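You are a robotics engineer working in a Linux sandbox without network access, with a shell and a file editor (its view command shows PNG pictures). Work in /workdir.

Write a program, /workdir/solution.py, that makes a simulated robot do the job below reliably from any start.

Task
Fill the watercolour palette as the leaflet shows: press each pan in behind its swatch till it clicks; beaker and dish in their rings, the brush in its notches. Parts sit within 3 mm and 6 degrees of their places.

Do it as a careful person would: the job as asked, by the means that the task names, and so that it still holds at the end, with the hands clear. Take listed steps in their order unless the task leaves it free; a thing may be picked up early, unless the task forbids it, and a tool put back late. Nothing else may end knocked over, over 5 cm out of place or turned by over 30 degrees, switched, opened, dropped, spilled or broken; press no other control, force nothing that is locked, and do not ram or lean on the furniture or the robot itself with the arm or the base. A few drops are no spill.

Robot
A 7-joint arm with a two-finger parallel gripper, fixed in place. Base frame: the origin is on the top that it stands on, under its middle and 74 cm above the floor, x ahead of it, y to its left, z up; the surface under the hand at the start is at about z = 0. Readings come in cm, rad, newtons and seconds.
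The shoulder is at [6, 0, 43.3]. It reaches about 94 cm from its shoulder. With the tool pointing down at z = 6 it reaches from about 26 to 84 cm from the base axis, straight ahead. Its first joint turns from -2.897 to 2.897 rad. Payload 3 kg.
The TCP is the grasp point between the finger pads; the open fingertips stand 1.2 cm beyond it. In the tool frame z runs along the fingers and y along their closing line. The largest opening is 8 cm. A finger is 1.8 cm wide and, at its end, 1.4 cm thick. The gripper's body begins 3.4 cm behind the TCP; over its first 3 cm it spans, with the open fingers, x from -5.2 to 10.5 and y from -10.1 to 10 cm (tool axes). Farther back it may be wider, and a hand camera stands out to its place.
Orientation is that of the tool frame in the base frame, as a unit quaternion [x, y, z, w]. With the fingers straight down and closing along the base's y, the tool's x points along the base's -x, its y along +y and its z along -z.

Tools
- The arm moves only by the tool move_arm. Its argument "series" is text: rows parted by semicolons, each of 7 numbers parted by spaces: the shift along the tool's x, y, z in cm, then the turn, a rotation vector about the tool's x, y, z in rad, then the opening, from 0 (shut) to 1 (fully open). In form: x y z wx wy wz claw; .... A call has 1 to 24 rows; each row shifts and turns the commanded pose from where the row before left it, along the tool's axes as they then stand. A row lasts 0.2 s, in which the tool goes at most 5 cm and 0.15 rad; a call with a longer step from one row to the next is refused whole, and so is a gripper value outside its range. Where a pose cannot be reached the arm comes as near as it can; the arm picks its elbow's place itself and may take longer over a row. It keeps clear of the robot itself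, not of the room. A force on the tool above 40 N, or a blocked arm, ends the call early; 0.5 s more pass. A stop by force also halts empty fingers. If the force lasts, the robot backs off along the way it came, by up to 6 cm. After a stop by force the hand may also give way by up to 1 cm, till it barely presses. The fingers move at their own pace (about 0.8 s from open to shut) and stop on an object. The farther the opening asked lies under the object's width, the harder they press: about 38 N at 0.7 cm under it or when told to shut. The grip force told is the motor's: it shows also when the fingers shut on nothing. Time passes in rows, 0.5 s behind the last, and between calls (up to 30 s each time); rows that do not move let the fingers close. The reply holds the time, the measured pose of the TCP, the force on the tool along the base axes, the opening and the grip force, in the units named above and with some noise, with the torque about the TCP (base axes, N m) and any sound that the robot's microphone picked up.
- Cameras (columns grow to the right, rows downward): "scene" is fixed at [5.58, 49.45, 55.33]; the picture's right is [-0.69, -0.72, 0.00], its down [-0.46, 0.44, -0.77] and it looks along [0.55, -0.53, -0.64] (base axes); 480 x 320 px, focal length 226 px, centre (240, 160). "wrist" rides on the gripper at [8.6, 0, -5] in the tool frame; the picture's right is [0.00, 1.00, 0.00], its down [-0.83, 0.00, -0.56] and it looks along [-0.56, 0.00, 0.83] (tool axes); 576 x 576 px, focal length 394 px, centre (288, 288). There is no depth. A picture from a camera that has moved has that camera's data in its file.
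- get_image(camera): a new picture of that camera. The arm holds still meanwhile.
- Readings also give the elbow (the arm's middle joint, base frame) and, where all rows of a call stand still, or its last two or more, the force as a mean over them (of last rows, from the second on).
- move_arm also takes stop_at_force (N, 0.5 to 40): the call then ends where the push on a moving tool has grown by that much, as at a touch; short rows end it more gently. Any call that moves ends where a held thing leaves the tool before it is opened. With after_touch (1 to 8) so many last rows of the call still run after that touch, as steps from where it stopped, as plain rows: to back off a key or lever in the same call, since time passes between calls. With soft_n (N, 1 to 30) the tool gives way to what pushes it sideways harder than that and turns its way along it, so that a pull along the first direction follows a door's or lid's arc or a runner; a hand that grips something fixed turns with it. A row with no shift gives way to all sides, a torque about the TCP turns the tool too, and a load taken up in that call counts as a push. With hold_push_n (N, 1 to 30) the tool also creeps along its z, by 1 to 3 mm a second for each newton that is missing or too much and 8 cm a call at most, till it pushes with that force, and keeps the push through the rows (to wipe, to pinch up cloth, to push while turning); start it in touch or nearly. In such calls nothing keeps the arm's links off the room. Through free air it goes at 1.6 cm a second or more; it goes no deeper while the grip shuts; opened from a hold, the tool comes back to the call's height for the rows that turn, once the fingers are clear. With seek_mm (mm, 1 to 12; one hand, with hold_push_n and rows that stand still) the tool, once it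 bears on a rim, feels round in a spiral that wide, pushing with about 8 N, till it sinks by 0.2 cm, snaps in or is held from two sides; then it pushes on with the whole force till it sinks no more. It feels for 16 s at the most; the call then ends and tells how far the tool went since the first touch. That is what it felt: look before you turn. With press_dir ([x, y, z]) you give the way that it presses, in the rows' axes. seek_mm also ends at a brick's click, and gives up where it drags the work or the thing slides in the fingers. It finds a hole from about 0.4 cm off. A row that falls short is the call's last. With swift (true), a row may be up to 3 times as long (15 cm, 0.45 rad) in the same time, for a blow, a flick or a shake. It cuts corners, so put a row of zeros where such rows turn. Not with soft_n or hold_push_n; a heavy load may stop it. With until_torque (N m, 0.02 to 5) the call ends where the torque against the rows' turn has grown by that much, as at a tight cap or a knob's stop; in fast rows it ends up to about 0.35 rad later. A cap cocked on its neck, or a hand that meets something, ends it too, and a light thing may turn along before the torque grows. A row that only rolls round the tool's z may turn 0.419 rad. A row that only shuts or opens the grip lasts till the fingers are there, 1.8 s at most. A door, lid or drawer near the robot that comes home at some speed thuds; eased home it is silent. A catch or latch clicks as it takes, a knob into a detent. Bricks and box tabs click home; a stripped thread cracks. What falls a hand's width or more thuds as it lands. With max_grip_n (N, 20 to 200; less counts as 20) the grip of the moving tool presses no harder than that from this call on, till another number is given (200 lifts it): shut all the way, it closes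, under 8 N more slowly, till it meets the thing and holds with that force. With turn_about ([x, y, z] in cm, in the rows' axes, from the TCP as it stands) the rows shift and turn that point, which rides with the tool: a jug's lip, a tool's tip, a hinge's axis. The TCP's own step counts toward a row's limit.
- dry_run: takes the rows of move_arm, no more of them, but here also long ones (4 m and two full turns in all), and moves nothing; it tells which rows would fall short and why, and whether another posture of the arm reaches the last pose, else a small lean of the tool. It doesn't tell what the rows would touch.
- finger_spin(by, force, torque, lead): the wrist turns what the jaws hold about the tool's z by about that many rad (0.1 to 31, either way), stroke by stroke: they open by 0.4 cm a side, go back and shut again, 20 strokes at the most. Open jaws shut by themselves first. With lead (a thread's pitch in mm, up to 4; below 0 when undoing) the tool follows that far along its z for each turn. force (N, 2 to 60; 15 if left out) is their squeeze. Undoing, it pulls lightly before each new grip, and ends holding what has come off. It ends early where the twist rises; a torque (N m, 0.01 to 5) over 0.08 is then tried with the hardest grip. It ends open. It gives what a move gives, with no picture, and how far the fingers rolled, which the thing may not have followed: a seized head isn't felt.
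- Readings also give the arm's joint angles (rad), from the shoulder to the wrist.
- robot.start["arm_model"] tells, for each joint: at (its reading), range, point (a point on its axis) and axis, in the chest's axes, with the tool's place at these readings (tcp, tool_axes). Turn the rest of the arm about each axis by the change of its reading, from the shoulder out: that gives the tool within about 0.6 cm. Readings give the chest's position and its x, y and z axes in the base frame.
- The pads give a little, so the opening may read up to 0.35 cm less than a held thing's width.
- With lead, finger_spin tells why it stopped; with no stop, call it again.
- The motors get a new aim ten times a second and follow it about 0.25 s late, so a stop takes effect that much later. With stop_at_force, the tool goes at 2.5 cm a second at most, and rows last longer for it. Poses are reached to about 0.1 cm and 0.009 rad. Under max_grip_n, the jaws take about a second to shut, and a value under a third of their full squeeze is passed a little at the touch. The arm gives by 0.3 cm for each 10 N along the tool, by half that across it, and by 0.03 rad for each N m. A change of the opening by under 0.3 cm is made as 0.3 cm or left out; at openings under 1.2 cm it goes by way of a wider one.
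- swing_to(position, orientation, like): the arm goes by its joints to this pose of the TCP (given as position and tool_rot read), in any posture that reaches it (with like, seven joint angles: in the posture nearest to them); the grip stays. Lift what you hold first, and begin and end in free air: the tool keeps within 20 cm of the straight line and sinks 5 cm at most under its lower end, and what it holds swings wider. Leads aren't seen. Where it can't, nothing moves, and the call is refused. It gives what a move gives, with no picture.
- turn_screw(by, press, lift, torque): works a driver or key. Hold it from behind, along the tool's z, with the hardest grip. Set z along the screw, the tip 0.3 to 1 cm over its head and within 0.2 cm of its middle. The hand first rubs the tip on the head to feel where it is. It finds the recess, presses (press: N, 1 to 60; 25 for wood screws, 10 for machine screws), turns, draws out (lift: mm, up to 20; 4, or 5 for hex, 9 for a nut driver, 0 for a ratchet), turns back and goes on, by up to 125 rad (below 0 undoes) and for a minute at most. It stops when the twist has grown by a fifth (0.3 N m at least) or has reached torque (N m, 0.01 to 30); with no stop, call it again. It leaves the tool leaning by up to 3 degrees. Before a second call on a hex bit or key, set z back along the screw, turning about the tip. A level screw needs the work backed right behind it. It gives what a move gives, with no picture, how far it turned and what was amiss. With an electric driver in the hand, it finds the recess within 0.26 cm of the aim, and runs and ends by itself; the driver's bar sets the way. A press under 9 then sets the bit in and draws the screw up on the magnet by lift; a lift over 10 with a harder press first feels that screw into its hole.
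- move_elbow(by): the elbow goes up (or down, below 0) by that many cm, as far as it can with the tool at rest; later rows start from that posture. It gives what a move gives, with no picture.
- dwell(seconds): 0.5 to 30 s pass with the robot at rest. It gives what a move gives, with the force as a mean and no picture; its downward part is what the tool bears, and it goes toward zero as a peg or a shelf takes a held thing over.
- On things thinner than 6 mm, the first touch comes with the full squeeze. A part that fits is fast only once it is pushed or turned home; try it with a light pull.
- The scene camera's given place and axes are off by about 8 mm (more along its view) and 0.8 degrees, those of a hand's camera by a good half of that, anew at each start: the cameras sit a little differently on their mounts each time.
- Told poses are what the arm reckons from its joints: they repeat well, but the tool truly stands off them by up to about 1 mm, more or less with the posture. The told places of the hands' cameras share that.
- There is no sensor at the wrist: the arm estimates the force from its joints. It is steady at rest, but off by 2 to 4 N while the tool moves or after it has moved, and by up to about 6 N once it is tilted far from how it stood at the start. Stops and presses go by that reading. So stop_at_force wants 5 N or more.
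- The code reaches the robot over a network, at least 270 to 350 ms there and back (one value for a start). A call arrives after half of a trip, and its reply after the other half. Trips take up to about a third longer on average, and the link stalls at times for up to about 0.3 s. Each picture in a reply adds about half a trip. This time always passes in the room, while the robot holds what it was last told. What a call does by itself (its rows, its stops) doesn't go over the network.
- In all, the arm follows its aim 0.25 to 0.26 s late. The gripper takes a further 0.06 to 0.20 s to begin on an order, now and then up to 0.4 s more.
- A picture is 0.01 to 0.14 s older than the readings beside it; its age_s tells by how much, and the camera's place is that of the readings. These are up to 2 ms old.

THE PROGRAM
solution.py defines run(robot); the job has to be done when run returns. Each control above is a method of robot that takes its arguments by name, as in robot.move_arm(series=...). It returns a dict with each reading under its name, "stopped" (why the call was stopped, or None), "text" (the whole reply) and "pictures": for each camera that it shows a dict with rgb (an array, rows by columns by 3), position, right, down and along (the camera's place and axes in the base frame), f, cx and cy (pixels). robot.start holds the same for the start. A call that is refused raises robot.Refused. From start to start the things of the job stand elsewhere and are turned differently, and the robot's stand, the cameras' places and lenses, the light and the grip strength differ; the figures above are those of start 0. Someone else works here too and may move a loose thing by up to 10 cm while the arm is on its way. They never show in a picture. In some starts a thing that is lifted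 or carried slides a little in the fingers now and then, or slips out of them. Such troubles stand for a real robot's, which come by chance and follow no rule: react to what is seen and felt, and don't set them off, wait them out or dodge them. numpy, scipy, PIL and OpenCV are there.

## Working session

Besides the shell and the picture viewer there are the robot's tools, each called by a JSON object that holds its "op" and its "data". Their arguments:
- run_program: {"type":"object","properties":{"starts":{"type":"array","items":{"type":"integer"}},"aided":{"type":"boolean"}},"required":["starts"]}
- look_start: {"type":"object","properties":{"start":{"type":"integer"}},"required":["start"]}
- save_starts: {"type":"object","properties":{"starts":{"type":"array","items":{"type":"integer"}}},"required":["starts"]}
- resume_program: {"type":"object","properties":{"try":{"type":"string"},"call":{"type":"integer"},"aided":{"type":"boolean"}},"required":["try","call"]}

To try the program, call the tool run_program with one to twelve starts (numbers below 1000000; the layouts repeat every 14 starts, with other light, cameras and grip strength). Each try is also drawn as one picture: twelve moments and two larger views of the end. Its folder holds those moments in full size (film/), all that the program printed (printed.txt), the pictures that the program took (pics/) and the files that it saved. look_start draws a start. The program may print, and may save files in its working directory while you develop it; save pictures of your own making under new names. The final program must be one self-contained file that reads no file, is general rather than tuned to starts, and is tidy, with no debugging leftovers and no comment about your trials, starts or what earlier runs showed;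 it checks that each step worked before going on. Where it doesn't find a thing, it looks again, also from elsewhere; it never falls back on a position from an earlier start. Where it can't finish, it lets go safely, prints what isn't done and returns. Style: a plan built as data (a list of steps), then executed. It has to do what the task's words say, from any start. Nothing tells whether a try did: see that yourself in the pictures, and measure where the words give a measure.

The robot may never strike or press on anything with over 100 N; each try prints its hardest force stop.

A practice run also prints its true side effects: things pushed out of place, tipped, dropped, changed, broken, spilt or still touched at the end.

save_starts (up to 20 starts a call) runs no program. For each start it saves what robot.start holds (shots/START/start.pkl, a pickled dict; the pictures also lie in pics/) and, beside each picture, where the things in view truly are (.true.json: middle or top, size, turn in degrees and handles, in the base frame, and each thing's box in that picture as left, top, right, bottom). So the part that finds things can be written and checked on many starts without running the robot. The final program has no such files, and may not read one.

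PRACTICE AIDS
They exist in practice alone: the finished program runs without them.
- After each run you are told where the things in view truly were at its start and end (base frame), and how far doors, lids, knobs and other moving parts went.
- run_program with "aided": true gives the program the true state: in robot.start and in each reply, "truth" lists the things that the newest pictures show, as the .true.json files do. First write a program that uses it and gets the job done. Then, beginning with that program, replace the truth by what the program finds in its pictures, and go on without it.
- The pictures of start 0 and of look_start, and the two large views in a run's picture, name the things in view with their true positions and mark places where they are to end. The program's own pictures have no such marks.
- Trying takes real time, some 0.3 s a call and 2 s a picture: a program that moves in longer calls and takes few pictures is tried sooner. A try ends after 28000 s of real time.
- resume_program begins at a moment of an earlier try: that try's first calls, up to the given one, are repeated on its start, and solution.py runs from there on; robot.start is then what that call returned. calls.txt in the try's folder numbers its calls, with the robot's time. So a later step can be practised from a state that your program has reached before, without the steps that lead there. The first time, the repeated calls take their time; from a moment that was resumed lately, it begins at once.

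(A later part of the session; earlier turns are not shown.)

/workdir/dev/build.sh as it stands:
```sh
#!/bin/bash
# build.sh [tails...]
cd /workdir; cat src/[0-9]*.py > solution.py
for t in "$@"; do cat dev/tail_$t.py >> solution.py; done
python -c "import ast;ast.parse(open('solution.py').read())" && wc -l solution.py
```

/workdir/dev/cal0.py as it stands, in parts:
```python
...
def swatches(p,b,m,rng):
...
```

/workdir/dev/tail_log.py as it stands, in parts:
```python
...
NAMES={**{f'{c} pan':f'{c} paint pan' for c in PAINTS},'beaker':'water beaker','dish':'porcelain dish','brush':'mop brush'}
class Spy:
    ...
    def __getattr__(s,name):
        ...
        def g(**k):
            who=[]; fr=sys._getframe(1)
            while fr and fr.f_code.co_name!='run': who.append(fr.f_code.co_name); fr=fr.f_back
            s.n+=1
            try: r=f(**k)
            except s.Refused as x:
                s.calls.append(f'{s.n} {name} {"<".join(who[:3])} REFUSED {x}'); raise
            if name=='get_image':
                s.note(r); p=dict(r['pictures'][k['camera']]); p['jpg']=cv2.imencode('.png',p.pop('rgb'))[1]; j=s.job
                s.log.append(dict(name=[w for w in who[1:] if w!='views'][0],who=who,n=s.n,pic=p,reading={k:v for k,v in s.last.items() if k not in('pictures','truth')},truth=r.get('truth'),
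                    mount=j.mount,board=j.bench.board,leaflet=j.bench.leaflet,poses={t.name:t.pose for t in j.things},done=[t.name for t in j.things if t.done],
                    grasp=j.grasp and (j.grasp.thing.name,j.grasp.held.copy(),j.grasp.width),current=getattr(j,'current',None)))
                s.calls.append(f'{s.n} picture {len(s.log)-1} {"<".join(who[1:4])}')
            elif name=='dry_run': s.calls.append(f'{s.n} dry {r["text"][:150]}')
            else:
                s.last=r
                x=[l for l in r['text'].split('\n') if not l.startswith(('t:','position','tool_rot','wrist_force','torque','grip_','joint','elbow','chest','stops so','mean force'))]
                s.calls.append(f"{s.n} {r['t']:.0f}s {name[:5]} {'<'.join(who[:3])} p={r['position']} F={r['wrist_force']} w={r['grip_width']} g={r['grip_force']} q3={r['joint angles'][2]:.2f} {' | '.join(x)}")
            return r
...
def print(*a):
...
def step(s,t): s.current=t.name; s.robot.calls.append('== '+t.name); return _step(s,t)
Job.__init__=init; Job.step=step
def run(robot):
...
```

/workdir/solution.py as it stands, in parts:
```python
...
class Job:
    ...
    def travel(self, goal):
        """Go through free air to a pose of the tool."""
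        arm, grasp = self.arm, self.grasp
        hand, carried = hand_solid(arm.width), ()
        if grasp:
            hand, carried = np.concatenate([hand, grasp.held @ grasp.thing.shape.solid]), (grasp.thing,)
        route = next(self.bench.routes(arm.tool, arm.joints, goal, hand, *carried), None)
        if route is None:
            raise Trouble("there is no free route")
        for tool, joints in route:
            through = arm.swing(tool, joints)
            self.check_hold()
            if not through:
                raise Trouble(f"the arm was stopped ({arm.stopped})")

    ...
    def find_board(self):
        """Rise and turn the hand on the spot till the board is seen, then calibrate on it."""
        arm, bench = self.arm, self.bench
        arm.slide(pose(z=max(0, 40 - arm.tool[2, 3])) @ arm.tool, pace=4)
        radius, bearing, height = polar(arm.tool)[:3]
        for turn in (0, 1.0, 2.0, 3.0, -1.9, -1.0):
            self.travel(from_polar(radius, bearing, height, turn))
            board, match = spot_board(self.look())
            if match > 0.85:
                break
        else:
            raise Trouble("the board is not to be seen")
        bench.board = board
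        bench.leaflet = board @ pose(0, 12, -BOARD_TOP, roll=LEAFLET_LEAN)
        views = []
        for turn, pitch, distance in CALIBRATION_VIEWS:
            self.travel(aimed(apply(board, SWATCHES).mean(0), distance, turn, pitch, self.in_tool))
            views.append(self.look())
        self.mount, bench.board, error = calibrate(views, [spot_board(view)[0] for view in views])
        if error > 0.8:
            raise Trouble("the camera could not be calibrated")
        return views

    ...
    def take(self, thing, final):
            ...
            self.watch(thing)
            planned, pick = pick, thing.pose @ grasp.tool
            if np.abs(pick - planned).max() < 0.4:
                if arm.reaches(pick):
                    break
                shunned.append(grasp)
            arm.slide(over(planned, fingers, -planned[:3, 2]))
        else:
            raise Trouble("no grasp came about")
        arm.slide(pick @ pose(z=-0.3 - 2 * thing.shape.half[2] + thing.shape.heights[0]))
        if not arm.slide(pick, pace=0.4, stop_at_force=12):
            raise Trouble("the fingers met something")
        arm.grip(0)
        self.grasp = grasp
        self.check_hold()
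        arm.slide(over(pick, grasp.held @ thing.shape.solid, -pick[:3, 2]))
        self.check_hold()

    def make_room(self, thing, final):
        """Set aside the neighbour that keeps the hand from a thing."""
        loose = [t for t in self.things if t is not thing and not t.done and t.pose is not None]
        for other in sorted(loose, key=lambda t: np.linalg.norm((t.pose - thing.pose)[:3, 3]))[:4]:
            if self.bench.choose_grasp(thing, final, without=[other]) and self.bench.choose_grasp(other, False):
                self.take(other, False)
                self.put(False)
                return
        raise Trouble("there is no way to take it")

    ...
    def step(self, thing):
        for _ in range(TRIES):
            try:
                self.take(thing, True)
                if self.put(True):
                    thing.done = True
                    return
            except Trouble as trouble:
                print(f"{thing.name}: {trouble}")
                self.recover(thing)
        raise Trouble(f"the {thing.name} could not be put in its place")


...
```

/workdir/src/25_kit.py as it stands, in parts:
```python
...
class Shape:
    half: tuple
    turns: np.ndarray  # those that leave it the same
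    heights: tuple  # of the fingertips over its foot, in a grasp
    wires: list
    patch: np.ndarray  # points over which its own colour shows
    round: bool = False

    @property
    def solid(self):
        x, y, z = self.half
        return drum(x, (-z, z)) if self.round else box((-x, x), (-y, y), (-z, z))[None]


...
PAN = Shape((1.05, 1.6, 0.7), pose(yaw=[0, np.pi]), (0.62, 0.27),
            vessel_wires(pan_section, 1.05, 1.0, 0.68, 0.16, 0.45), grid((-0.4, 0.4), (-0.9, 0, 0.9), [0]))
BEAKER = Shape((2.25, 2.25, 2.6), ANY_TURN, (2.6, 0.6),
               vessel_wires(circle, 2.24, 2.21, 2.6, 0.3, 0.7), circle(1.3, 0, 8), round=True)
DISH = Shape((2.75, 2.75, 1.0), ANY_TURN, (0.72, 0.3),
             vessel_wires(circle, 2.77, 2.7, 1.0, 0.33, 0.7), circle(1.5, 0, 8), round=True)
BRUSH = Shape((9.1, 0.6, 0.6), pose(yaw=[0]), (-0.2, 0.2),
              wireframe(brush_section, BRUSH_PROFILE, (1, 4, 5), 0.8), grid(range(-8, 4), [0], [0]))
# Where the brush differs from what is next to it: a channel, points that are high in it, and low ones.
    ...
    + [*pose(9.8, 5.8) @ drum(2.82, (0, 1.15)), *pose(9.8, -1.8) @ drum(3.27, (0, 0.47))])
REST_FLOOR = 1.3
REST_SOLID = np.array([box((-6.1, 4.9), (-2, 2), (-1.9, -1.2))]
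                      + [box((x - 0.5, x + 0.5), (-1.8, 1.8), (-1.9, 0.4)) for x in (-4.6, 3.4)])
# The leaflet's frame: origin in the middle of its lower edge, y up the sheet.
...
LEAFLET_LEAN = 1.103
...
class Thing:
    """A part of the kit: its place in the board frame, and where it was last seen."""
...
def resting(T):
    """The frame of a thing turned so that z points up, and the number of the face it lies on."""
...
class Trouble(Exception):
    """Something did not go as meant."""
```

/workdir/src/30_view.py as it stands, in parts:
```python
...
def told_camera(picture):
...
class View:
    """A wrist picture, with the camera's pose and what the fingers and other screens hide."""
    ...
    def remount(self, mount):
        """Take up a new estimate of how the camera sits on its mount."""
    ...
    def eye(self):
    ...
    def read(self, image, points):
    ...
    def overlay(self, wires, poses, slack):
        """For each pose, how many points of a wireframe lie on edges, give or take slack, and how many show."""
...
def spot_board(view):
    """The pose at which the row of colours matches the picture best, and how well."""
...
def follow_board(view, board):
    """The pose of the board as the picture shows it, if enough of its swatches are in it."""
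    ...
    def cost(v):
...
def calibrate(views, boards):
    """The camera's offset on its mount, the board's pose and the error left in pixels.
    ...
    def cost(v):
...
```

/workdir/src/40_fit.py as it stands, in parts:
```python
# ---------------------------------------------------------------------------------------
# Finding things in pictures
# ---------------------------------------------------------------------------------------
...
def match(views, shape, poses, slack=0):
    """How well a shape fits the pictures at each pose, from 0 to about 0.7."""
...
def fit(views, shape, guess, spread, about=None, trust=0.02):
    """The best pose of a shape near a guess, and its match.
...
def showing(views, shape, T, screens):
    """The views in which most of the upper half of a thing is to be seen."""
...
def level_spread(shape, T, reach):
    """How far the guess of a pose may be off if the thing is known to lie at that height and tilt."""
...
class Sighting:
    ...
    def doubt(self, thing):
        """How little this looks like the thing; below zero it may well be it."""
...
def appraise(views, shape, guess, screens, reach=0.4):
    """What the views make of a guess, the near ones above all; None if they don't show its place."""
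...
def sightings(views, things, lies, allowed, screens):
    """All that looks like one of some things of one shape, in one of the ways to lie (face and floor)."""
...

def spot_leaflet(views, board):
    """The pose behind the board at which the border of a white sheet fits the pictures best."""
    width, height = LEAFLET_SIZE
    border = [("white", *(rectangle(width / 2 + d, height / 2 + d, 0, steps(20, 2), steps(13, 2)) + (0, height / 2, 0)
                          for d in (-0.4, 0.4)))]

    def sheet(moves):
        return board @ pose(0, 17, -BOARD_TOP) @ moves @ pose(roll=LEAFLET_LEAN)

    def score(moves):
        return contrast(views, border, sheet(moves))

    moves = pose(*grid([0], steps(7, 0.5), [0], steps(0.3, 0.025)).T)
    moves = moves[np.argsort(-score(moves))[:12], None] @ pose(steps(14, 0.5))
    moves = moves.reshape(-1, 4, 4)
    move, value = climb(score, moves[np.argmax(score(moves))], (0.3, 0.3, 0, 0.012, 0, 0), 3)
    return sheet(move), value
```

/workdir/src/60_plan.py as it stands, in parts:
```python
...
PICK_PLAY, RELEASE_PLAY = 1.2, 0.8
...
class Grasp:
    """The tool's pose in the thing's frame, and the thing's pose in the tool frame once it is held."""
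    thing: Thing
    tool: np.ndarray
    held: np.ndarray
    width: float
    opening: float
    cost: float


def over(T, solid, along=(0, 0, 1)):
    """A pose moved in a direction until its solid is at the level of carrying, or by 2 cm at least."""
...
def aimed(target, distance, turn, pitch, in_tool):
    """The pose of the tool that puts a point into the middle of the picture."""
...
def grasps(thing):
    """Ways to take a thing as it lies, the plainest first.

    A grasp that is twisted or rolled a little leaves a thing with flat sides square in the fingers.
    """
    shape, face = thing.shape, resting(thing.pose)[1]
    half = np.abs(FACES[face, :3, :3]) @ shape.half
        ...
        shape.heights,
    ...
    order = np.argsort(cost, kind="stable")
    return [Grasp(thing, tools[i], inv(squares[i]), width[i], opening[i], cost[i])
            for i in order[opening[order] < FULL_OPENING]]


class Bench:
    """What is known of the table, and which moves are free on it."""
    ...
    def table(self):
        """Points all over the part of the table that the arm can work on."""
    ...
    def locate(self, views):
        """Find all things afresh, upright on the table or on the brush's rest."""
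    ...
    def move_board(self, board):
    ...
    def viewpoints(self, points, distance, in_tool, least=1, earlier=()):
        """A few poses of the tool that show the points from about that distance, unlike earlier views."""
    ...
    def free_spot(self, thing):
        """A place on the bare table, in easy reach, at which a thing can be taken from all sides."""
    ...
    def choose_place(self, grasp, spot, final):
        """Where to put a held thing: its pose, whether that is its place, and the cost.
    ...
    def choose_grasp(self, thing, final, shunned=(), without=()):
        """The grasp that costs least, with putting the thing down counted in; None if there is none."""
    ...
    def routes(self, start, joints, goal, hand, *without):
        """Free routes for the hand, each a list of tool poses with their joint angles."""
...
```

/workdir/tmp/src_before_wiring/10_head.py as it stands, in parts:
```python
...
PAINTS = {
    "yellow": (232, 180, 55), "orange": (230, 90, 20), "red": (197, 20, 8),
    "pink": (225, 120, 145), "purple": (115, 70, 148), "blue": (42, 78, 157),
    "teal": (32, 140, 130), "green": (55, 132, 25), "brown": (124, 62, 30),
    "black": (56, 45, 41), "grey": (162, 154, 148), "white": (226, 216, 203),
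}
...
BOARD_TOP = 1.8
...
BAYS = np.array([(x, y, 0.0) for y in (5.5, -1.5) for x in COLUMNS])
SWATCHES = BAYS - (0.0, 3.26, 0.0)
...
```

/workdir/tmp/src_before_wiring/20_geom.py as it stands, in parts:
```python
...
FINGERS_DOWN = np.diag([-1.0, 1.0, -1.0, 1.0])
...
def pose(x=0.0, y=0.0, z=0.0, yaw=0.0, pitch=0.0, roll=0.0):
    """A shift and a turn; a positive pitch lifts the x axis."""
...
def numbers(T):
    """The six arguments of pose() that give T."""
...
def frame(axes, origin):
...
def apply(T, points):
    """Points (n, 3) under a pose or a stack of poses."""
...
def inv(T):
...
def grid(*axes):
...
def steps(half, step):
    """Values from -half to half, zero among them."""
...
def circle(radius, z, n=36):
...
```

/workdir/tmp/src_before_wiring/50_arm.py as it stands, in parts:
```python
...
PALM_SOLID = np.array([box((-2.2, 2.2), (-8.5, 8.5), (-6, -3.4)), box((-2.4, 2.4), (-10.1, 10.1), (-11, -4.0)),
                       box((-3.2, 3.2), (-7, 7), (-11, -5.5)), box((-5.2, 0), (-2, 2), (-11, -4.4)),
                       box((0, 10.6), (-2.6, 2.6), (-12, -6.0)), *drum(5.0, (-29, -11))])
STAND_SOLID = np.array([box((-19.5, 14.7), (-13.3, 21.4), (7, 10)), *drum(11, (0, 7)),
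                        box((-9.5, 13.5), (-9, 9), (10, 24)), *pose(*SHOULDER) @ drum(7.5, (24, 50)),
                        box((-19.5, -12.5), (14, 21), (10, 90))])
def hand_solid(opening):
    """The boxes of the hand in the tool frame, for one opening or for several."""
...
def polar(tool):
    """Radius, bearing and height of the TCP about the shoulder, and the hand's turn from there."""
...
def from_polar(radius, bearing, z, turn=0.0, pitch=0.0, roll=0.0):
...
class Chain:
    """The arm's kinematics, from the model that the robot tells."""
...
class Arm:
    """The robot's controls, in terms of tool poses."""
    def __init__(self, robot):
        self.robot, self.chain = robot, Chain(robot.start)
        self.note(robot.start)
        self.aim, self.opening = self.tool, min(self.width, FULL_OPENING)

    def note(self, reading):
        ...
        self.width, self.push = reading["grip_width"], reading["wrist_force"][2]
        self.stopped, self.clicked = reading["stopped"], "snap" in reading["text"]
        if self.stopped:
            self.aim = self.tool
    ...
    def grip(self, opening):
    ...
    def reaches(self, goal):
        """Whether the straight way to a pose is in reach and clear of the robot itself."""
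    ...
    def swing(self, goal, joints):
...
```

View /workdir/tmp/a.png

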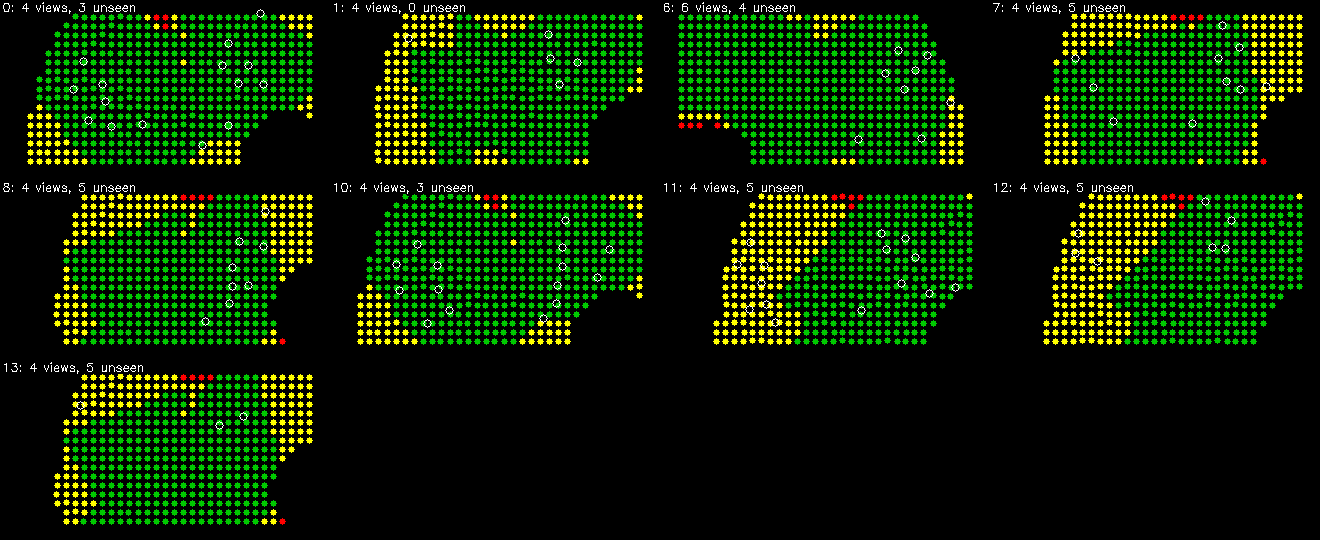

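```bash
cd /workdir && python - <<'E'
def sub(f,a,b,n=1):
    s=open(f).read(); assert s.count(a)>=1,(f,a); open(f,'w').write(s.replace(a,b,n))
sub('src/50_arm.py','''        self.robot, self.chain = robot, Chain(robot.start)
''','''        self.robot, self.chain = robot, Chain(robot.start)
        self.clicks = 0
''')
sub('src/50_arm.py','''        self.stopped, self.clicked = reading["stopped"], "snap" in reading["text"]
''','''        self.stopped = reading["stopped"]
        self.clicks += reading["text"].count("snap") - reading["text"].count("pop")
''')
sub('src/40_fit.py','''def spot_leaflet(''','''def tumbled(views, thing, point, screens):
    """The pose of a thing that has come to lie anyhow near a point, from close views of several sides."""
    shape = thing.shape

    def nearby(_, cells):
        return np.linalg.norm((cells - point)[:, :2], axis=1) < 1.2 * max(shape.half)

    def evidence(T):
        """Edges that a pose explains count for it, those that it only claims against it."""
        on_edges, shown = sum(view.overlay(shape.wires, T[None], 0) for view in views).sum((1, 2))
        sighting = appraise(views, shape, T, screens, 0)
        return (on_edges / shown - 0.2) * shown ** 0.5 / shape.wires[0].size ** 0.5 - 0.1 * sighting.doubt(thing)

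    poses = []
    for face in shape.faces:
        guesses = [T for view in views for floor in FLOORS for T in spot(view, [thing], face, floor, nearby, 2)]
        for T in sorted(guesses, key=lambda T: -match(views, shape, T[None], 0.1)[0])[:3]:
            T, _ = fit(views, shape, T, (0.4, 0.4, 0.4) + level_spread(shape, T, 0.2)[3:])
            flat = fit(views, shape, T, level_spread(shape, T, 0.2))
            lean = min(0.4, 0.8 / max(shape.half))
            leaning = fit(views, shape, T, (0.2, 0.2, 0.2, level_spread(shape, T, 0.2)[3], lean, lean))
            poses.append(leaning[0] if leaning[1] > 1.1 * flat[1] else flat[0])
    return max((T for T in poses if showing(views, shape, T, screens)), key=evidence, default=None)


def spot_leaflet(''')
sub('src/25_kit.py','''    round: bool = False
''','''    faces: tuple  # that it can lie on, of those that are alike only one
    round: bool = False
''')
sub('src/25_kit.py','''grid((-0.4, 0.4), (-0.9, 0, 0.9), [0]))''','''grid((-0.4, 0.4), (-0.9, 0, 0.9), [0]), (0, 1, 3, 5))''')
sub('src/25_kit.py','''circle(1.3, 0, 8), round=True)''','''circle(1.3, 0, 8), (0, 1, 5), round=True)''')
sub('src/25_kit.py','''circle(1.5, 0, 8), round=True)''','''circle(1.5, 0, 8), (0, 1, 5), round=True)''')
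sub('src/25_kit.py','''grid(range(-8, 4), [0], [0]))''','''grid(range(-8, 4), [0], [0]), (0,))''')
sub('src/25_kit.py','''REST_FLOOR = 1.3
''','''REST_FLOOR = 1.3
FLOORS = (0, 0.9, BOARD_TOP, 2.6, 3.3)
''')
E
cat > src/80_job.py <<'E'


# ---------------------------------------------------------------------------------------
# The job
# ---------------------------------------------------------------------------------------

# The steps in the leaflet's order: the thing, its shape, its colour and its place in the board frame.
PLAN = ([(f"{name} pan", PAN, colour, pose(x, y, 0.7)) for (name, colour), (x, y, _) in zip(PAINTS.items(), BAYS)]
        + [("beaker", BEAKER, (18, 24, 60), pose(9.8, 5.8, 2.6)),
           ("dish", DISH, (195, 180, 160), pose(9.8, -1.8, 1.0)),
           ("brush", BRUSH, (120, 12, 8), pose(-0.4, -7.8, 1.35))])
TRIES = 10
# Views of the swatches for calibration: the turn from their bearing, the pitch and the distance.
CALIBRATION_VIEWS = ((0, -0.3, 38), (-1.2, -0.3, 23), (0, -0.1, 20), (1.5, -0.3, 23))
# A thing is gone where it matches less than GONE, and is surely there where it matches more than THERE.
GONE, THERE = 0.22, 0.3


class Job:
    def __init__(self, robot):
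        self.robot, self.arm = robot, Arm(robot)
        self.things = [Thing(*step) for step in PLAN]
        self.bench = Bench(self.arm.chain, self.things)
        self.in_tool = inv(self.arm.tool) @ told_camera(robot.start["pictures"]["wrist"])
        self.mount, self.side_errors = np.eye(4), []
        self.grasp = None
        self.missing = {}

    # Moving and looking

    def look(self):
        picture = self.robot.get_image(camera="wrist")["pictures"]["wrist"]
        return View(picture, self.in_tool, self.arm.width, self.mount, STAND_SOLID[:0 if self.grasp else 1])

    def route(self, goal):
        arm, grasp = self.arm, self.grasp
        hand, carried = hand_solid(arm.width), ()
        if grasp:
            hand, carried = np.concatenate([hand, grasp.held @ grasp.thing.shape.solid]), (grasp.thing,)
        return next(self.bench.routes(arm.tool, arm.joints, goal, hand, *carried), None)

    def travel(self, goal):
        """Go through free air to a pose of the tool."""
        route = self.route(goal)
        if route is None:
            raise Trouble("there is no free route")
        for tool, joints in route:
            self.arm.swing(tool, joints)
            self.check_move()

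    def slide(self, goal, opening=None):
        """Go straight through free air."""
        self.arm.slide(goal, opening)
        self.check_move()

    def check_move(self):
        self.check_hold()
        if self.arm.stopped:
            raise Trouble(f"the arm was stopped ({self.arm.stopped})")

    def check_hold(self):
        grasp = self.grasp
        if grasp and self.arm.width < grasp.width - 0.6:
            self.grasp = None
            self.lose(grasp.thing, self.arm.tool @ grasp.held)
            raise Trouble(f"the {grasp.thing.name} is not in the fingers")

    def views(self, points, distance, least=1, earlier=()):
        """Pictures that show the points."""
        views = []
        for tool in self.bench.viewpoints(points, distance, self.in_tool, least, earlier):
            if self.route(tool):
                self.travel(tool)
                views.append(self.look())
        return views

    def views_around(self, point, distance, count):
        """Pictures of one point from several sides."""
        views = []
        for _ in range(count):
            views += self.views(point[None], distance, earlier=views)
        return views

    # Finding things

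    def find_board(self):
        """Rise and turn the hand on the spot till the board is seen, then calibrate on it."""
        arm, bench = self.arm, self.bench
        arm.slide(pose(z=max(0, 40 - arm.tool[2, 3])) @ arm.tool, pace=4)
        radius, bearing, height = polar(arm.tool)[:3]
        for turn in (0, 1.0, 2.0, 3.0, -1.9, -1.0):
            self.travel(from_polar(radius, bearing, height, turn))
            board, value = spot_board(self.look())
            if value > 0.85:
                break
        else:
            raise Trouble("the board is not to be seen")
        bench.board = board
        bench.leaflet = board @ pose(0, 12, -BOARD_TOP, roll=LEAFLET_LEAN)
        views = []
        for turn, pitch, distance in CALIBRATION_VIEWS:
            self.travel(aimed(apply(board, SWATCHES).mean(0), distance, turn, pitch, self.in_tool))
            views.append(self.look())
        self.mount, bench.board, error = calibrate(views, [spot_board(view)[0] for view in views])
        if error > 0.8:
            raise Trouble("the camera could not be calibrated")
        return views

    def survey(self):
        """Find the board and the leaflet, then the loose things, from high up and again from close by."""
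        bench = self.bench
        board_views = self.find_board()
        views = self.views(bench.table(), 48, least=3)
        leaflet, value = spot_leaflet(board_views + views, bench.board)
        if value > 0.5:
            bench.leaflet = leaflet
        bench.locate(views)
        if any(thing.pose is None for thing in self.things):
            views += self.views(bench.table(), 42, earlier=views)
            bench.locate(views)
        found = [thing.pose[:3, 3] for thing in self.things if thing.pose is not None]
        if not found:
            raise Trouble("the loose things are not to be seen")
        bench.locate(views + self.views(np.array(found), 28))

    def lose(self, thing, last_pose):
        thing.pose, thing.done, self.missing[thing] = None, False, last_pose[:3, 3] * (1, 1, 0)

    def review(self, views, things, correct=True):
        """Give up as missing the things that the views don't show where they were, and correct the others."""
        for thing in things:
            sighting = thing.pose is not None and appraise(views, thing.shape, thing.pose,
                                                           self.bench.screens(thing), 0.6)
            if sighting and sighting.score < GONE:
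                self.lose(thing, thing.pose)
            elif sighting and sighting.score > THERE and correct:
                thing.pose = sighting.pose

    def loose(self, *without):
        return [thing for thing in self.things if not thing.done and thing.pose is not None and thing not in without]

    def search(self, thing):
        """Look for a thing near where it went missing and all over the table, then again from other sides."""
        bench, earlier = self.bench, []
        nearby = self.missing.pop(thing, bench.board[:3, 3]) + grid(steps(10, 2.5), steps(10, 2.5), [0])
        lies = list(itertools.product(thing.shape.faces, (0, BOARD_TOP)))
        for points, distance in ((nearby, 34), (nearby, 30), (bench.table(), 48), (bench.table(), 40)):
            views = self.views(points, distance, 3, earlier)
            earlier += views
            self.review(views, self.loose())
            for lead in sightings(views, [thing], lies, bench.in_sight, bench.screens())[:3]:
                if lead.doubt(thing) < 0.5 and self.study(thing, lead.pose[:3, 3]):
                    return

    def study(self, thing, point):
        """Look closely at what may be a missing thing, and take up its pose if it is."""
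        views, screens = self.views_around(point, 22 + max(thing.shape.half), 3), self.bench.screens()
        T = tumbled(views, thing, point, screens)
        if T is not None and appraise(views, thing.shape, T, screens).doubt(thing) < 0:
            thing.pose = T
        return thing.pose is not None

    # Taking and putting

    def approach(self, thing, final):
        """Bring the open fingers close over a thing, watching it and its neighbours, and return the grasp."""
        arm, bench, shunned, sought = self.arm, self.bench, [], [thing]
        for _ in range(TRIES):
            if thing.pose is None:
                self.search(thing)
            if thing.pose is None:
                raise Lost(f"the {thing.name} is nowhere to be seen")
            for other in list(self.missing):
                sought.append(other)
                self.search(other)
            grasp = thing.pose is not None and bench.choose_grasp(thing, final, shunned)
            if grasp is None:
                self.make_room(thing, final)
            if not grasp:
                continue
            planned = thing.pose @ grasp.tool
            hover = over(planned, hand_solid(grasp.opening)[len(PALM_SOLID):], -planned[:3, 2])
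            arm.grip(grasp.opening)
            self.travel(hover)
            views = [self.look()]
            self.review(views, [thing])
            self.review(views, self.loose(*sought), correct=False)
            if self.missing or np.abs(thing.pose @ grasp.tool - planned).max() > 0.6:
                continue
            planned = thing.pose @ grasp.tool
            self.slide(planned @ pose(z=-grasp.depth - 1.0))
            self.review([self.look()], [thing])
            if not self.missing and np.abs(thing.pose @ grasp.tool - planned).max() < 0.4:
                if arm.reaches(thing.pose @ grasp.tool):
                    return grasp
                shunned.append(grasp)
            self.slide(hover)
        raise Trouble("no grasp came about")

    def take(self, thing, final):
        arm, grasp = self.arm, self.approach(thing, final)
        pick = thing.pose @ grasp.tool
        self.slide(pick @ pose(z=-grasp.depth - 0.3))
        if not arm.slide(pick, pace=0.4, stop_at_force=12):
            self.lose(thing, thing.pose)
            raise Trouble("the fingers met something")
        arm.grip(0)
        if abs(arm.width - grasp.width) > 0.6:
            arm.grip(grasp.opening)
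            self.lose(thing, thing.pose)
            raise Trouble("the fingers did not shut on it as they should")
        self.grasp = grasp
        self.slide(over(pick, grasp.held @ thing.shape.solid, -pick[:3, 2]))

    def make_room(self, thing, final):
        """Set aside the neighbour that keeps the hand from a thing."""
        for other in sorted(self.loose(thing), key=lambda t: np.linalg.norm((t.pose - thing.pose)[:3, 3]))[:4]:
            if self.bench.choose_grasp(thing, final, without=[other]) and self.bench.choose_grasp(other, False):
                self.take(other, False)
                self.put(False)
                return
        raise Trouble("there is no way to take it")

    def measure_hold(self):
        """See how the thing sits in the fingers, and the board beside it.

        A pan is held in the very middle, so where it seems not to be, the camera's mount is off.
        """
        view, grasp = self.look(), self.grasp
        about = pose(*view.tool[:3, 3], numbers(view.tool @ FINGERS_DOWN)[3])
        T, score = fit([view], grasp.thing.shape, view.tool @ grasp.held, (0.3, 0.4, 0.6, 0, 0.16, 0), about, 0.15)
        held = inv(view.tool) @ T
        side, held[1, 3] = held[1, 3] - grasp.held[1, 3], grasp.held[1, 3]
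        if score > GONE:
            grasp.held = held
        if score > THERE and grasp.thing.shape is PAN:
            self.side_errors.append(self.mount[0, 3] - side)
            self.mount = self.mount.copy()
            self.mount[0, 3] = np.median(self.side_errors)
            view.remount(self.mount)
        self.bench.move_board(follow_board(view, self.bench.board))

    def put(self, final):
        """Set the held thing into its place if it is final and within reach, else onto a free spot."""
        arm, bench, grasp = self.arm, self.bench, self.grasp
        thing, spot = grasp.thing, bench.free_spot(grasp.thing)
        place, _, _ = bench.choose_place(grasp, spot, final)
        for _ in range(3):
            self.travel(over(place, thing.shape.solid) @ inv(grasp.held))
            self.measure_hold()
            planned, (place, home, cost) = place, bench.choose_place(grasp, spot, final)
            if np.isfinite(cost) and np.abs(place - planned).max() < 0.6:
                break
        else:
            raise Trouble("there is no way to put it down")
        tool, arm.clicks = place @ inv(grasp.held), 0
        self.slide(pose(z=1.6) @ tool)
        miss = (pose(z=1.6) @ tool - arm.tool)[:3, 3]
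        arm.slide(pose(*miss[:2], -0.25) @ tool, pace=0.25, stop_at_force=7)
        self.check_hold()
        if home and thing.shape is PAN:
            self.press_in()
        else:
            self.release()
        self.grasp, thing.pose = None, place
        self.slide(pose(z=7) @ arm.aim)
        if home:
            thing.done = self.in_place(thing)
        if not thing.done and (home or resting(place)[1]):
            self.lose(thing, place)

    def release(self, push=0.0):
        self.arm.slide(pose(z=-push) @ self.arm.tool)
        self.arm.grip(self.grasp.width + RELEASE_PLAY)

    def press_in(self):
        """Press the held pan till it clicks and let go; once more if it is heard to pop out again."""
        arm = self.arm
        for _ in range(3):
            start = arm.tool
            for depth in (0.5, 0.8, 1.0, 1.2):
                if arm.clicks < 1 and arm.push < 28:
                    arm.slide(pose(z=-depth) @ start, pace=0.2)
            if arm.clicks < 1:
                break
            self.release(0.15)
            if arm.clicks > 0:
                return
            arm.grip(0)
            self.check_hold()
        raise Trouble("it did not click in")

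    def in_place(self, thing):
        """Whether pictures show a thing in its place, measured from the swatches."""
        bench, offsets = self.bench, []
        for view in [self.look()] if thing.shape is PAN else self.views_around(thing.pose[:3, 3], 28, 2):
            place = follow_board(view, bench.board) @ inv(bench.board) @ thing.pose
            sighting = appraise([view], thing.shape, place, bench.screens(thing), 0.6)
            if sighting:
                offsets.append(np.r_[(inv(place) @ sighting.pose)[:2, 3], sighting.score])
        self.report(thing, offsets)
        return True

    def report(self, thing, offsets):
        pass

    # Carrying out the plan

    def recover(self):
        """Get the hand into free air and empty."""
        arm, grasp = self.arm, self.grasp
        if grasp:
            self.slide(over(arm.tool, grasp.held @ grasp.thing.shape.solid))
            self.put(False)
        else:
            self.slide(over(arm.tool, hand_solid(arm.width)[len(PALM_SOLID):], -arm.tool[:3, 2]))

    def step(self, thing):
        """Bring a thing into its place, starting over whenever something goes wrong."""
        troubled = False
        for _ in range(TRIES):
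            try:
                if troubled:
                    self.recover()
                    troubled = False
                self.take(thing, True)
                self.put(True)
            except Trouble as trouble:
                print(f"{thing.name}: {trouble}")
                troubled = True
            if thing.done:
                return
        raise Lost(f"the {thing.name} could not be put in its place")


class Lost(Exception):
    pass


def run(robot):
    job = Job(robot)
    job.survey()
    for thing in job.things:
        job.step(thing)
E
python - <<'E'
def sub(f,a,b,n=1):
    s=open(f).read(); assert s.count(a)>=1,(f,a); open(f,'w').write(s.replace(a,b,n))
import os; os.chdir('/workdir')
sub('src/60_plan.py','''    opening: float
    cost: float
''','''    opening: float
    depth: float  # of the fingertips under the thing's top
    cost: float
''')
sub('src/60_plan.py','''width[i], opening[i], cost[i])''','''width[i], opening[i], 2 * half[2] - height[i], cost[i])''')
E
```

```text
(no output)
```

```bash
cd /workdir && python - <<'E'
s=open('dev/tail_log.py').read()
s=s.replace('''Job.__init__=init; Job.step=step''','''def report(s,t,o):
    r=s.robot.T.get(NAMES[t.name]); b=s.robot.T.get('palette board')
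    s.robot.calls.append(f'## in_place {t.name} {np.round(o,2).tolist()} truth {r and b and (apply(inv(pose(*b["centre"][:2],1.8,np.radians(b["yaw"]))@t.place),[r["centre"]])[0].round(2),r["tilt"])}')
Job.report=report
Job.__init__=init; Job.step=step''')
s=s.replace("name=[w for w in who[1:] if w!='views'][0]","name=[w for w in who[1:] if w not in('views','views_around')][0]")
open('dev/tail_log.py','w').write(s)
E
dev/build.sh log; tail -5 runs/012_start6/printed.txt | cut -c1-600
```

```text
1486 solution.py
beaker differs [63.9 37.1  2.2] [63.9, 37.1, 2.2] -28.0 91
beaker differs [63.9 37.1  2.2] [63.9, 37.1, 2.2] -28.0 91
beaker slid [-0.41 -0.   -0.01] 90
beaker differs [54.73 35.61  4.41] [55.2, 35.4, 4.6] 58.0 71
real 948 s, cpu 14 s
```

{"op": "run_program", "data": {"starts": [3,8], "aided": true}}

```text
start 3: the program ran to its end; ended at 666 s after 465 calls; force stops 0; side effects: none; picture: runs/013_start3/film.png
truly, at the start (base frame, cm): water beaker middle [44.9, -5.0, 2.6], turned -90.0 degrees; porcelain dish middle [29.8, -20.2, 1.0], turned -20.0 degrees; mop brush middle [76.4, 30.0, 1.9], turned -129.0 degrees; yellow paint pan middle [40.6, -0.3, 0.7], turned -139.0 degrees; orange paint pan middle [75.5, 39.7, 0.7], turned -134.0 degrees; red paint pan middle [30.8, -5.4, 0.7], turned -104.0 degrees; pink paint pan middle [47.4, 34.3, 0.7], turned -56.0 degrees; purple paint pan middle [25.5, 12.4, 0.7], turned -119.0 degrees; blue paint pan middle [66.4, 34.4, 0.7], turned -116.0 degrees; teal paint pan middle [70.7, 36.1, 0.7], turned -138.0 degrees; green paint pan middle [35.1, 4.2, 0.7], turned -137.0 degrees; brown paint pan middle [50.3, 43.1, 0.7], turned -150.0 degrees; black paint pan middle [27.7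, 3.1, 0.7], turned -123.0 degrees; grey paint pan middle [30.6, 7.1, 0.7], turned -164.0 degrees; white paint pan middle [55.4, 46.7, 0.7], turned -168.0 degrees; leaflet middle [71.2, -4.8, 13.3], turned -127.0 degrees
truly, at the end (base frame, cm): water beaker middle [50.2, 6.4, 4.4], turned -76.0 degrees; porcelain dish middle [44.8, 11.8, 2.8], turned -50.0 degrees; mop brush middle [47.7, 23.2, 3.2], turned -135.0 degrees; yellow paint pan middle [64.9, 21.4, 2.5], turned -135.0 degrees; orange paint pan middle [62.9, 19.4, 2.5], turned -135.0 degrees; red paint pan middle [60.8, 17.3, 2.5], turned -135.0 degrees; pink paint pan middle [58.7, 15.3, 2.5], turned -135.0 degrees; purple paint pan middle [56.7, 13.2, 2.5], turned -135.0 degrees; blue paint pan middle [54.6, 11.2, 2.5], turned -136.0 degrees; teal paint pan middle [60.0, 26.4, 2.5], turned -135.0 degrees; green paint pan middle [57.9, 24.3, 2.5], turned -135.0 degrees; brown paint pan middle [55.9, 22.3, 2.5], turned -135.0 degrees; black paint pan middle [53.8, 20.3, 2.5], turned -136.0 degrees; grey paint pan middle [51.7, 18.2, 2.5], turned -135.0 degrees; white paint pan middle [49.7, 16.2, 2.5], turned -135.0 degrees; palette board middle [53.1, 17.4, 1.8], turned -135.0 degrees
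purple pan: there is no way to put it down
real 625 s, cpu 33 s

start 8: the program ran to its end; ended at 186 s after 92 calls; force stops 0; side effects: none; picture: runs/013_start8/film.png
truly, at the start (base frame, cm): water beaker middle [40.0, 2.9, 2.6], turned 178.0 degrees; porcelain dish middle [40.8, -10.4, 1.0], turned -164.0 degrees; yellow paint pan middle [27.7, 19.9, 0.7], turned -164.0 degrees; red paint pan middle [33.1, -1.6, 0.7], turned -152.0 degrees; purple paint pan middle [28.9, 29.8, 0.7], turned -129.0 degrees; green paint pan middle [35.2, 10.7, 0.7], turned -143.0 degrees; black paint pan middle [27.5, 11.1, 0.7], turned -121.0 degrees; grey paint pan middle [30.8, 15.2, 0.7], turned -131.0 degrees; leaflet middle [69.5, 6.7, 13.3], turned -127.0 degrees; palette board middle [53.0, 24.8, 1.8], turned -135.0 degrees
truly, at the end (base frame, cm): water beaker middle [40.0, 2.9, 2.6], turned 178.0 degrees; porcelain dish middle [40.8, -10.4, 1.0], turned -164.0 degrees; mop brush middle [77.8, 43.8, 1.9], turned -135.0 degrees; orange paint pan middle [71.0, 56.4, 0.7], turned -102.0 degrees; red paint pan middle [33.1, -1.6, 0.7], turned -152.0 degrees; pink paint pan middle [67.7, 39.5, 0.7], turned 60.0 degrees; purple paint pan middle [28.9, 29.8, 0.7], turned -129.0 degrees; teal paint pan middle [60.3, 45.6, 0.7], turned -104.0 degrees; green paint pan middle [35.2, 10.7, 0.7], turned -143.0 degrees; brown paint pan middle [59.9, 54.4, 0.7], turned -138.0 degrees; black paint pan middle [27.5, 11.1, 0.7], turned -121.0 degrees; grey paint pan middle [30.8, 15.2, 0.7], turned -131.0 degrees; white paint pan middle [59.7, 61.7, 0.7], turned -81.0 degrees; spare brush rest middle [78.3, 44.3, 1.2], turned -135.0 degrees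; palette board middle [53.0, 24.7, 1.8], turned -135.0 degrees
orange pan: there is no way to take it
orange pan: there is no way to take it
orange pan: there is no way to take it
orange pan: there is no way to take it
orange pan: there is no way to take it
orange pan: there is no way to take it
orange pan: there is no way to take it
orange pan: there is no way to take it
orange pan: there is no way to take it
orange pan: there is no way to take it
(thing)
    ~~~~~~~~^^^^^^^
  File "solution.py", line 1474, in step
    def step(s,t): s.current=t.name; s.robot.calls.append('== '+t.name); return _step(s,t)
                                                                                ~~~~~^^^^^
  File "solution.py", line 1423, in step
    raise Lost(f"the {thing.name} could not be put in its place")
<run_path>.Lost: the orange pan could not be put in its place

real 188 s, cpu 55 s
```

```bash
cd /workdir && grep -n "##\|==" runs/013_start3/trace.txt | cut -c1-200; echo; sed -n '28,120p' runs/013_start8/trace.txt | cut -c1-130 | grep -v "swing swing<travel<views"; ls runs/013_start8
```

```text
30:== yellow pan
54:## in_place yellow pan [[0.0, -0.0, 0.47]] truth (array([-0.04,  0.09,  0.  ]), 0)
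55:== orange pan
76:## in_place orange pan [[-0.0, 0.03, 0.58]] truth (array([0.03, 0.09, 0.  ]), 0)
77:== red pan
139:## in_place red pan [[-0.0, 0.03, 0.59]] truth (array([0.03, 0.02, 0.  ]), 0)
140:== pink pan
180:## in_place pink pan [[-0.01, 0.04, 0.57]] truth (array([0.03, 0.09, 0.  ]), 0)
181:== purple pan
199:## purple pan: there is no way to put it down
228:## in_place purple pan [[-0.0, 0.03, 0.58]] truth (array([0.02, 0.02, 0.  ]), 0)
229:== blue pan
250:## in_place blue pan [[0.01, 0.01, 0.57]] truth (array([-0.05,  0.02,  0.  ]), 0)
251:== teal pan
272:## in_place teal pan [[-0.0, 0.03, 0.54]] truth (array([-0.04,  0.02,  0.  ]), 0)
273:== green pan
312:## in_place green pan [[-0.0, 0.03, 0.62]] truth (array([0.03, 0.02, 0.  ]), 0)
313:== brown pan
334:## in_place brown pan [[0.01, 0.01, 0.6]] truth (array([0.03, 0.09, 0.  ]), 0)
335:== black pan
376:## in_place black pan [[0.01, 0.01, 0.61]] truth (array([ 0.05, -0.03,  0.  ]), 0)
377:== grey pan
399:## in_place grey pan [[-0.0, 0.03, 0.52]] truth (array([-0.05,  0.02,  0.  ]), 0)
400:== white pan
421:## in_place white pan [[0.03, 0.0, 0.48]] truth (array([-0.05, -0.06,  0.  ]), 0)
422:== beaker
445:## in_place beaker [[-0.03, -0.03, 0.66], [0.0, -0.15, 0.58]] truth (array([ 0.03, -0.07,  0.  ]), 0)
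446:== dish
472:## in_place dish [[-0.03, -0.06, 0.56], [0.01, -0.02, 0.52]] truth (array([ 0.03, -0.11,  0.  ]), 0)
473:== brush
496:## in_place brush [[0.23, -0.03, 0.6], [0.28, -0.06, 0.59]] truth (array([ 0.12, -0.12,  0.05]), 0)

29 picture 13 views<survey
31 picture 14 views<survey
== yellow pan
32 74s move_ slide<grip<approach p=[57.45, 55.47, 19.87] F=[-1.3, 1.3, -0.1] w=3.25 g=0.1 q3=0.07 
33 78s swing swing<travel<approach p=[43.32, 37.0, 13.58] F=[-0.7, 0.2, 0.0] w=3.25 g=0.1 q3=0.04 
34 80s swing swing<travel<approach p=[27.82, 19.83, 7.24] F=[-1.3, 0.2, 0.2] w=3.25 g=0.1 q3=-0.04 
35 picture 15 approach<take<step
36 82s move_ slide<slide<approach p=[27.83, 19.85, 3.59] F=[-0.4, 0.3, -0.7] w=3.25 g=0.1 q3=-0.04 
37 picture 16 approach<take<step
38 dry every row is in reach
39 84s move_ slide<slide<take p=[27.84, 19.84, 2.88] F=[0.5, 0.9, -0.7] w=3.25 g=0.2 q3=-0.04 
40 85s move_ slide<take<step p=[27.86, 19.84, 1.87] F=[-0.1, 0.5, -0.2] w=3.25 g=0.0 q3=-0.04 
41 86s move_ slide<grip<take p=[27.85, 19.83, 1.88] F=[-0.4, 0.6, -0.1] w=2.02 g=36.9 q3=-0.04 
42 88s move_ slide<slide<take p=[27.8, 19.84, 7.84] F=[-0.3, 0.1, -1.0] w=2.02 g=37.1 q3=-0.04 
43 90s swing swing<travel<put p=[45.37, 26.67, 10.35] F=[-0.8, 0.4, -1.7] w=2.02 g=36.6 q3=0.02 
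44 92s swing swing<travel<put p=[64.98, 28.76, 7.84] F=[-0.9, -0.2, -0.7] w=2.02 g=37.1 q3=0.01 
45 picture 17 measure_hold<put<step
46 96s swing swing<travel<put p=[41.36, 39.46, 7.65] F=[-1.5, 0.1, -1.2] w=2.02 g=37.0 q3=0.00 
47 picture 18 measure_hold<put<step
48 98s move_ slide<slide<put p=[41.3, 39.44, 3.29] F=[-0.6, 0.0, -0.1] w=2.02 g=37.3 q3=0.00 
49 101s move_ slide<put<step p=[41.3, 39.42, 1.93] F=[-0.5, 1.1, 0.6] w=2.02 g=36.4 q3=0.00 stopped in row 8: the force on the too
50 102s move_ slide<release<put p=[41.29, 39.41, 1.93] F=[-0.7, 1.1, 0.7] w=2.02 g=37.0 q3=0.00 
51 103s move_ slide<grip<release p=[41.29, 39.41, 1.92] F=[-1.0, 1.1, 0.0] w=2.92 g=0.1 q3=0.00 
52 105s move_ slide<slide<put p=[41.32, 39.4, 8.89] F=[-2.4, -0.8, -0.3] w=2.92 g=0.1 q3=0.00 
53 107s move_ slide<grip<approach p=[41.33, 39.4, 8.87] F=[-2.2, -1.0, -0.5] w=4.41 g=0.1 q3=0.00 
54 110s swing swing<travel<approach p=[41.37, 39.47, 7.23] F=[-1.3, 0.6, -0.1] w=4.41 g=0.0 q3=-0.01 
55 picture 19 approach<take<step
56 112s move_ slide<slide<approach p=[41.57, 39.49, 3.61] F=[-1.1, 0.2, -0.3] w=4.41 g=0.1 q3=-0.01 
57 picture 20 approach<take<step
58 dry every row is in reach
59 114s move_ slide<slide<take p=[41.58, 39.54, 2.89] F=[-0.9, -0.1, -0.9] w=4.41 g=0.1 q3=-0.01 
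60 115s move_ slide<take<step p=[41.58, 39.51, 1.83] F=[-0.6, 0.1, -1.1] w=4.41 g=0.1 q3=-0.01 
61 117s move_ slide<grip<take p=[41.58, 39.51, 1.84] F=[-0.4, 0.3, -1.2] w=3.11 g=37.2 q3=-0.01 
62 118s move_ slide<slide<take p=[41.48, 39.47, 7.8] F=[-1.1, 1.5, -1.7] w=3.11 g=36.9 q3=-0.02 
63 122s swing swing<travel<put p=[64.94, 28.7, 7.85] F=[-1.6, -1.2, 0.3] w=3.11 g=37.0 q3=0.01 
64 picture 21 measure_hold<put<step
65 124s move_ slide<slide<put p=[65.01, 28.78, 5.28] F=[-0.3, -0.4, 0.7] w=3.11 g=36.7 q3=0.01 
66 126s move_ slide<put<step p=[65.01, 28.83, 3.77] F=[0.0, -0.3, 2.0] w=3.11 g=36.7 q3=0.01 stopped in row 8: the force on the to
67 128s move_ slide<press_in<put p=[65.01, 28.83, 3.73] F=[-2.7, -0.4, 11.1] w=3.11 g=36.7 q3=0.01 
68 129s move_ slide<press_in<put p=[64.96, 28.82, 3.66] F=[-7.2, -2.8, 16.6] w=3.11 g=36.9 q3=0.01 heard: snap
69 130s move_ slide<release<press_in p=[64.95, 28.82, 3.66] F=[-0.1, 0.2, 4.7] w=3.11 g=36.8 q3=0.01 
70 132s move_ slide<grip<release p=[64.88, 28.74, 3.49] F=[-0.4, -0.1, -1.0] w=4.01 g=0.1 q3=0.01 
71 134s move_ slide<slide<put p=[64.84, 28.73, 10.51] F=[-0.5, 0.6, -0.4] w=4.01 g=0.1 q3=0.01 
72 picture 22 in_place<put<step
## in_place yellow pan [[0.0, 0.03, 0.57]] truth (array([0.03, 0.02, 0.  ]), 0)
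== orange pan
73 136s move_ slide<grip<approach p=[64.85, 28.74, 10.48] F=[-0.7, 0.6, -0.9] w=4.81 g=0.1 q3=0.01 
74 138s swing swing<travel<approach p=[70.6, 47.44, 7.5] F=[-0.5, -1.8, -1.4] w=4.81 g=0.1 q3=-0.02 
75 picture 23 approach<take<step
77 picture 24 views<search<approach
79 picture 25 views<views_around<study
81 picture 26 views<views_around<study
83 picture 27 views<views_around<study
## orange pan: there is no way to take it
84 162s move_ slide<slide<recover p=[66.78, 52.7, 16.86] F=[-0.4, -0.5, -0.6] w=4.81 g=0.0 q3=-0.02 
## orange pan: there is no way to take it
85 166s move_ slide<slide<recover p=[66.71, 52.62, 18.82] F=[-0.1, 0.4, -1.1] w=4.81 g=0.1 q3=-0.02 
## orange pan: there is no way to take it
86 169s move_ slide<slide<recover p=[66.62, 52.57, 20.72] F=[0.3, -0.9, -1.9] w=4.81 g=0.0 q3=-0.02 
## orange pan: there is no way to take it
87 172s move_ slide<slide<recover p=[66.54, 52.46, 22.63] F=[0.0, 0.0, -2.1] w=4.81 g=0.1 q3=-0.02 
## orange pan: there is no way to take it
88 175s move_ slide<slide<recover p=[66.48, 52.39, 24.54] F=[-0.6, 0.1, -0.8] w=4.81 g=0.1 q3=-0.02 
## orange pan: there is no way to take it
89 177s move_ slide<slide<recover p=[66.38, 52.31, 26.4] F=[0.0, -0.4, -0.5] w=4.81 g=0.0 q3=-0.02 
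## orange pan: there is no way to take it
90 180s move_ slide<slide<recover p=[66.29, 52.21, 28.28] F=[-0.6, -1.2, -1.6] w=4.81 g=0.0 q3=-0.01 
## orange pan: there is no way to take it
91 183s move_ slide<slide<recover p=[66.17, 52.15, 30.22] F=[-0.1, -0.2, -0.6] w=4.81 g=0.1 q3=-0.01 
## orange pan: there is no way to take it
92 186s move_ slide<slide<recover p=[66.13, 52.09, 32.15] F=[-1.3, -1.0, -0.4] w=4.81 g=0.0 q3=-0.01 
## orange pan: there is no way to take it
calls.txt
film
film.png
log.pkl
pics
printed.txt
solution.py
trace.txt
```

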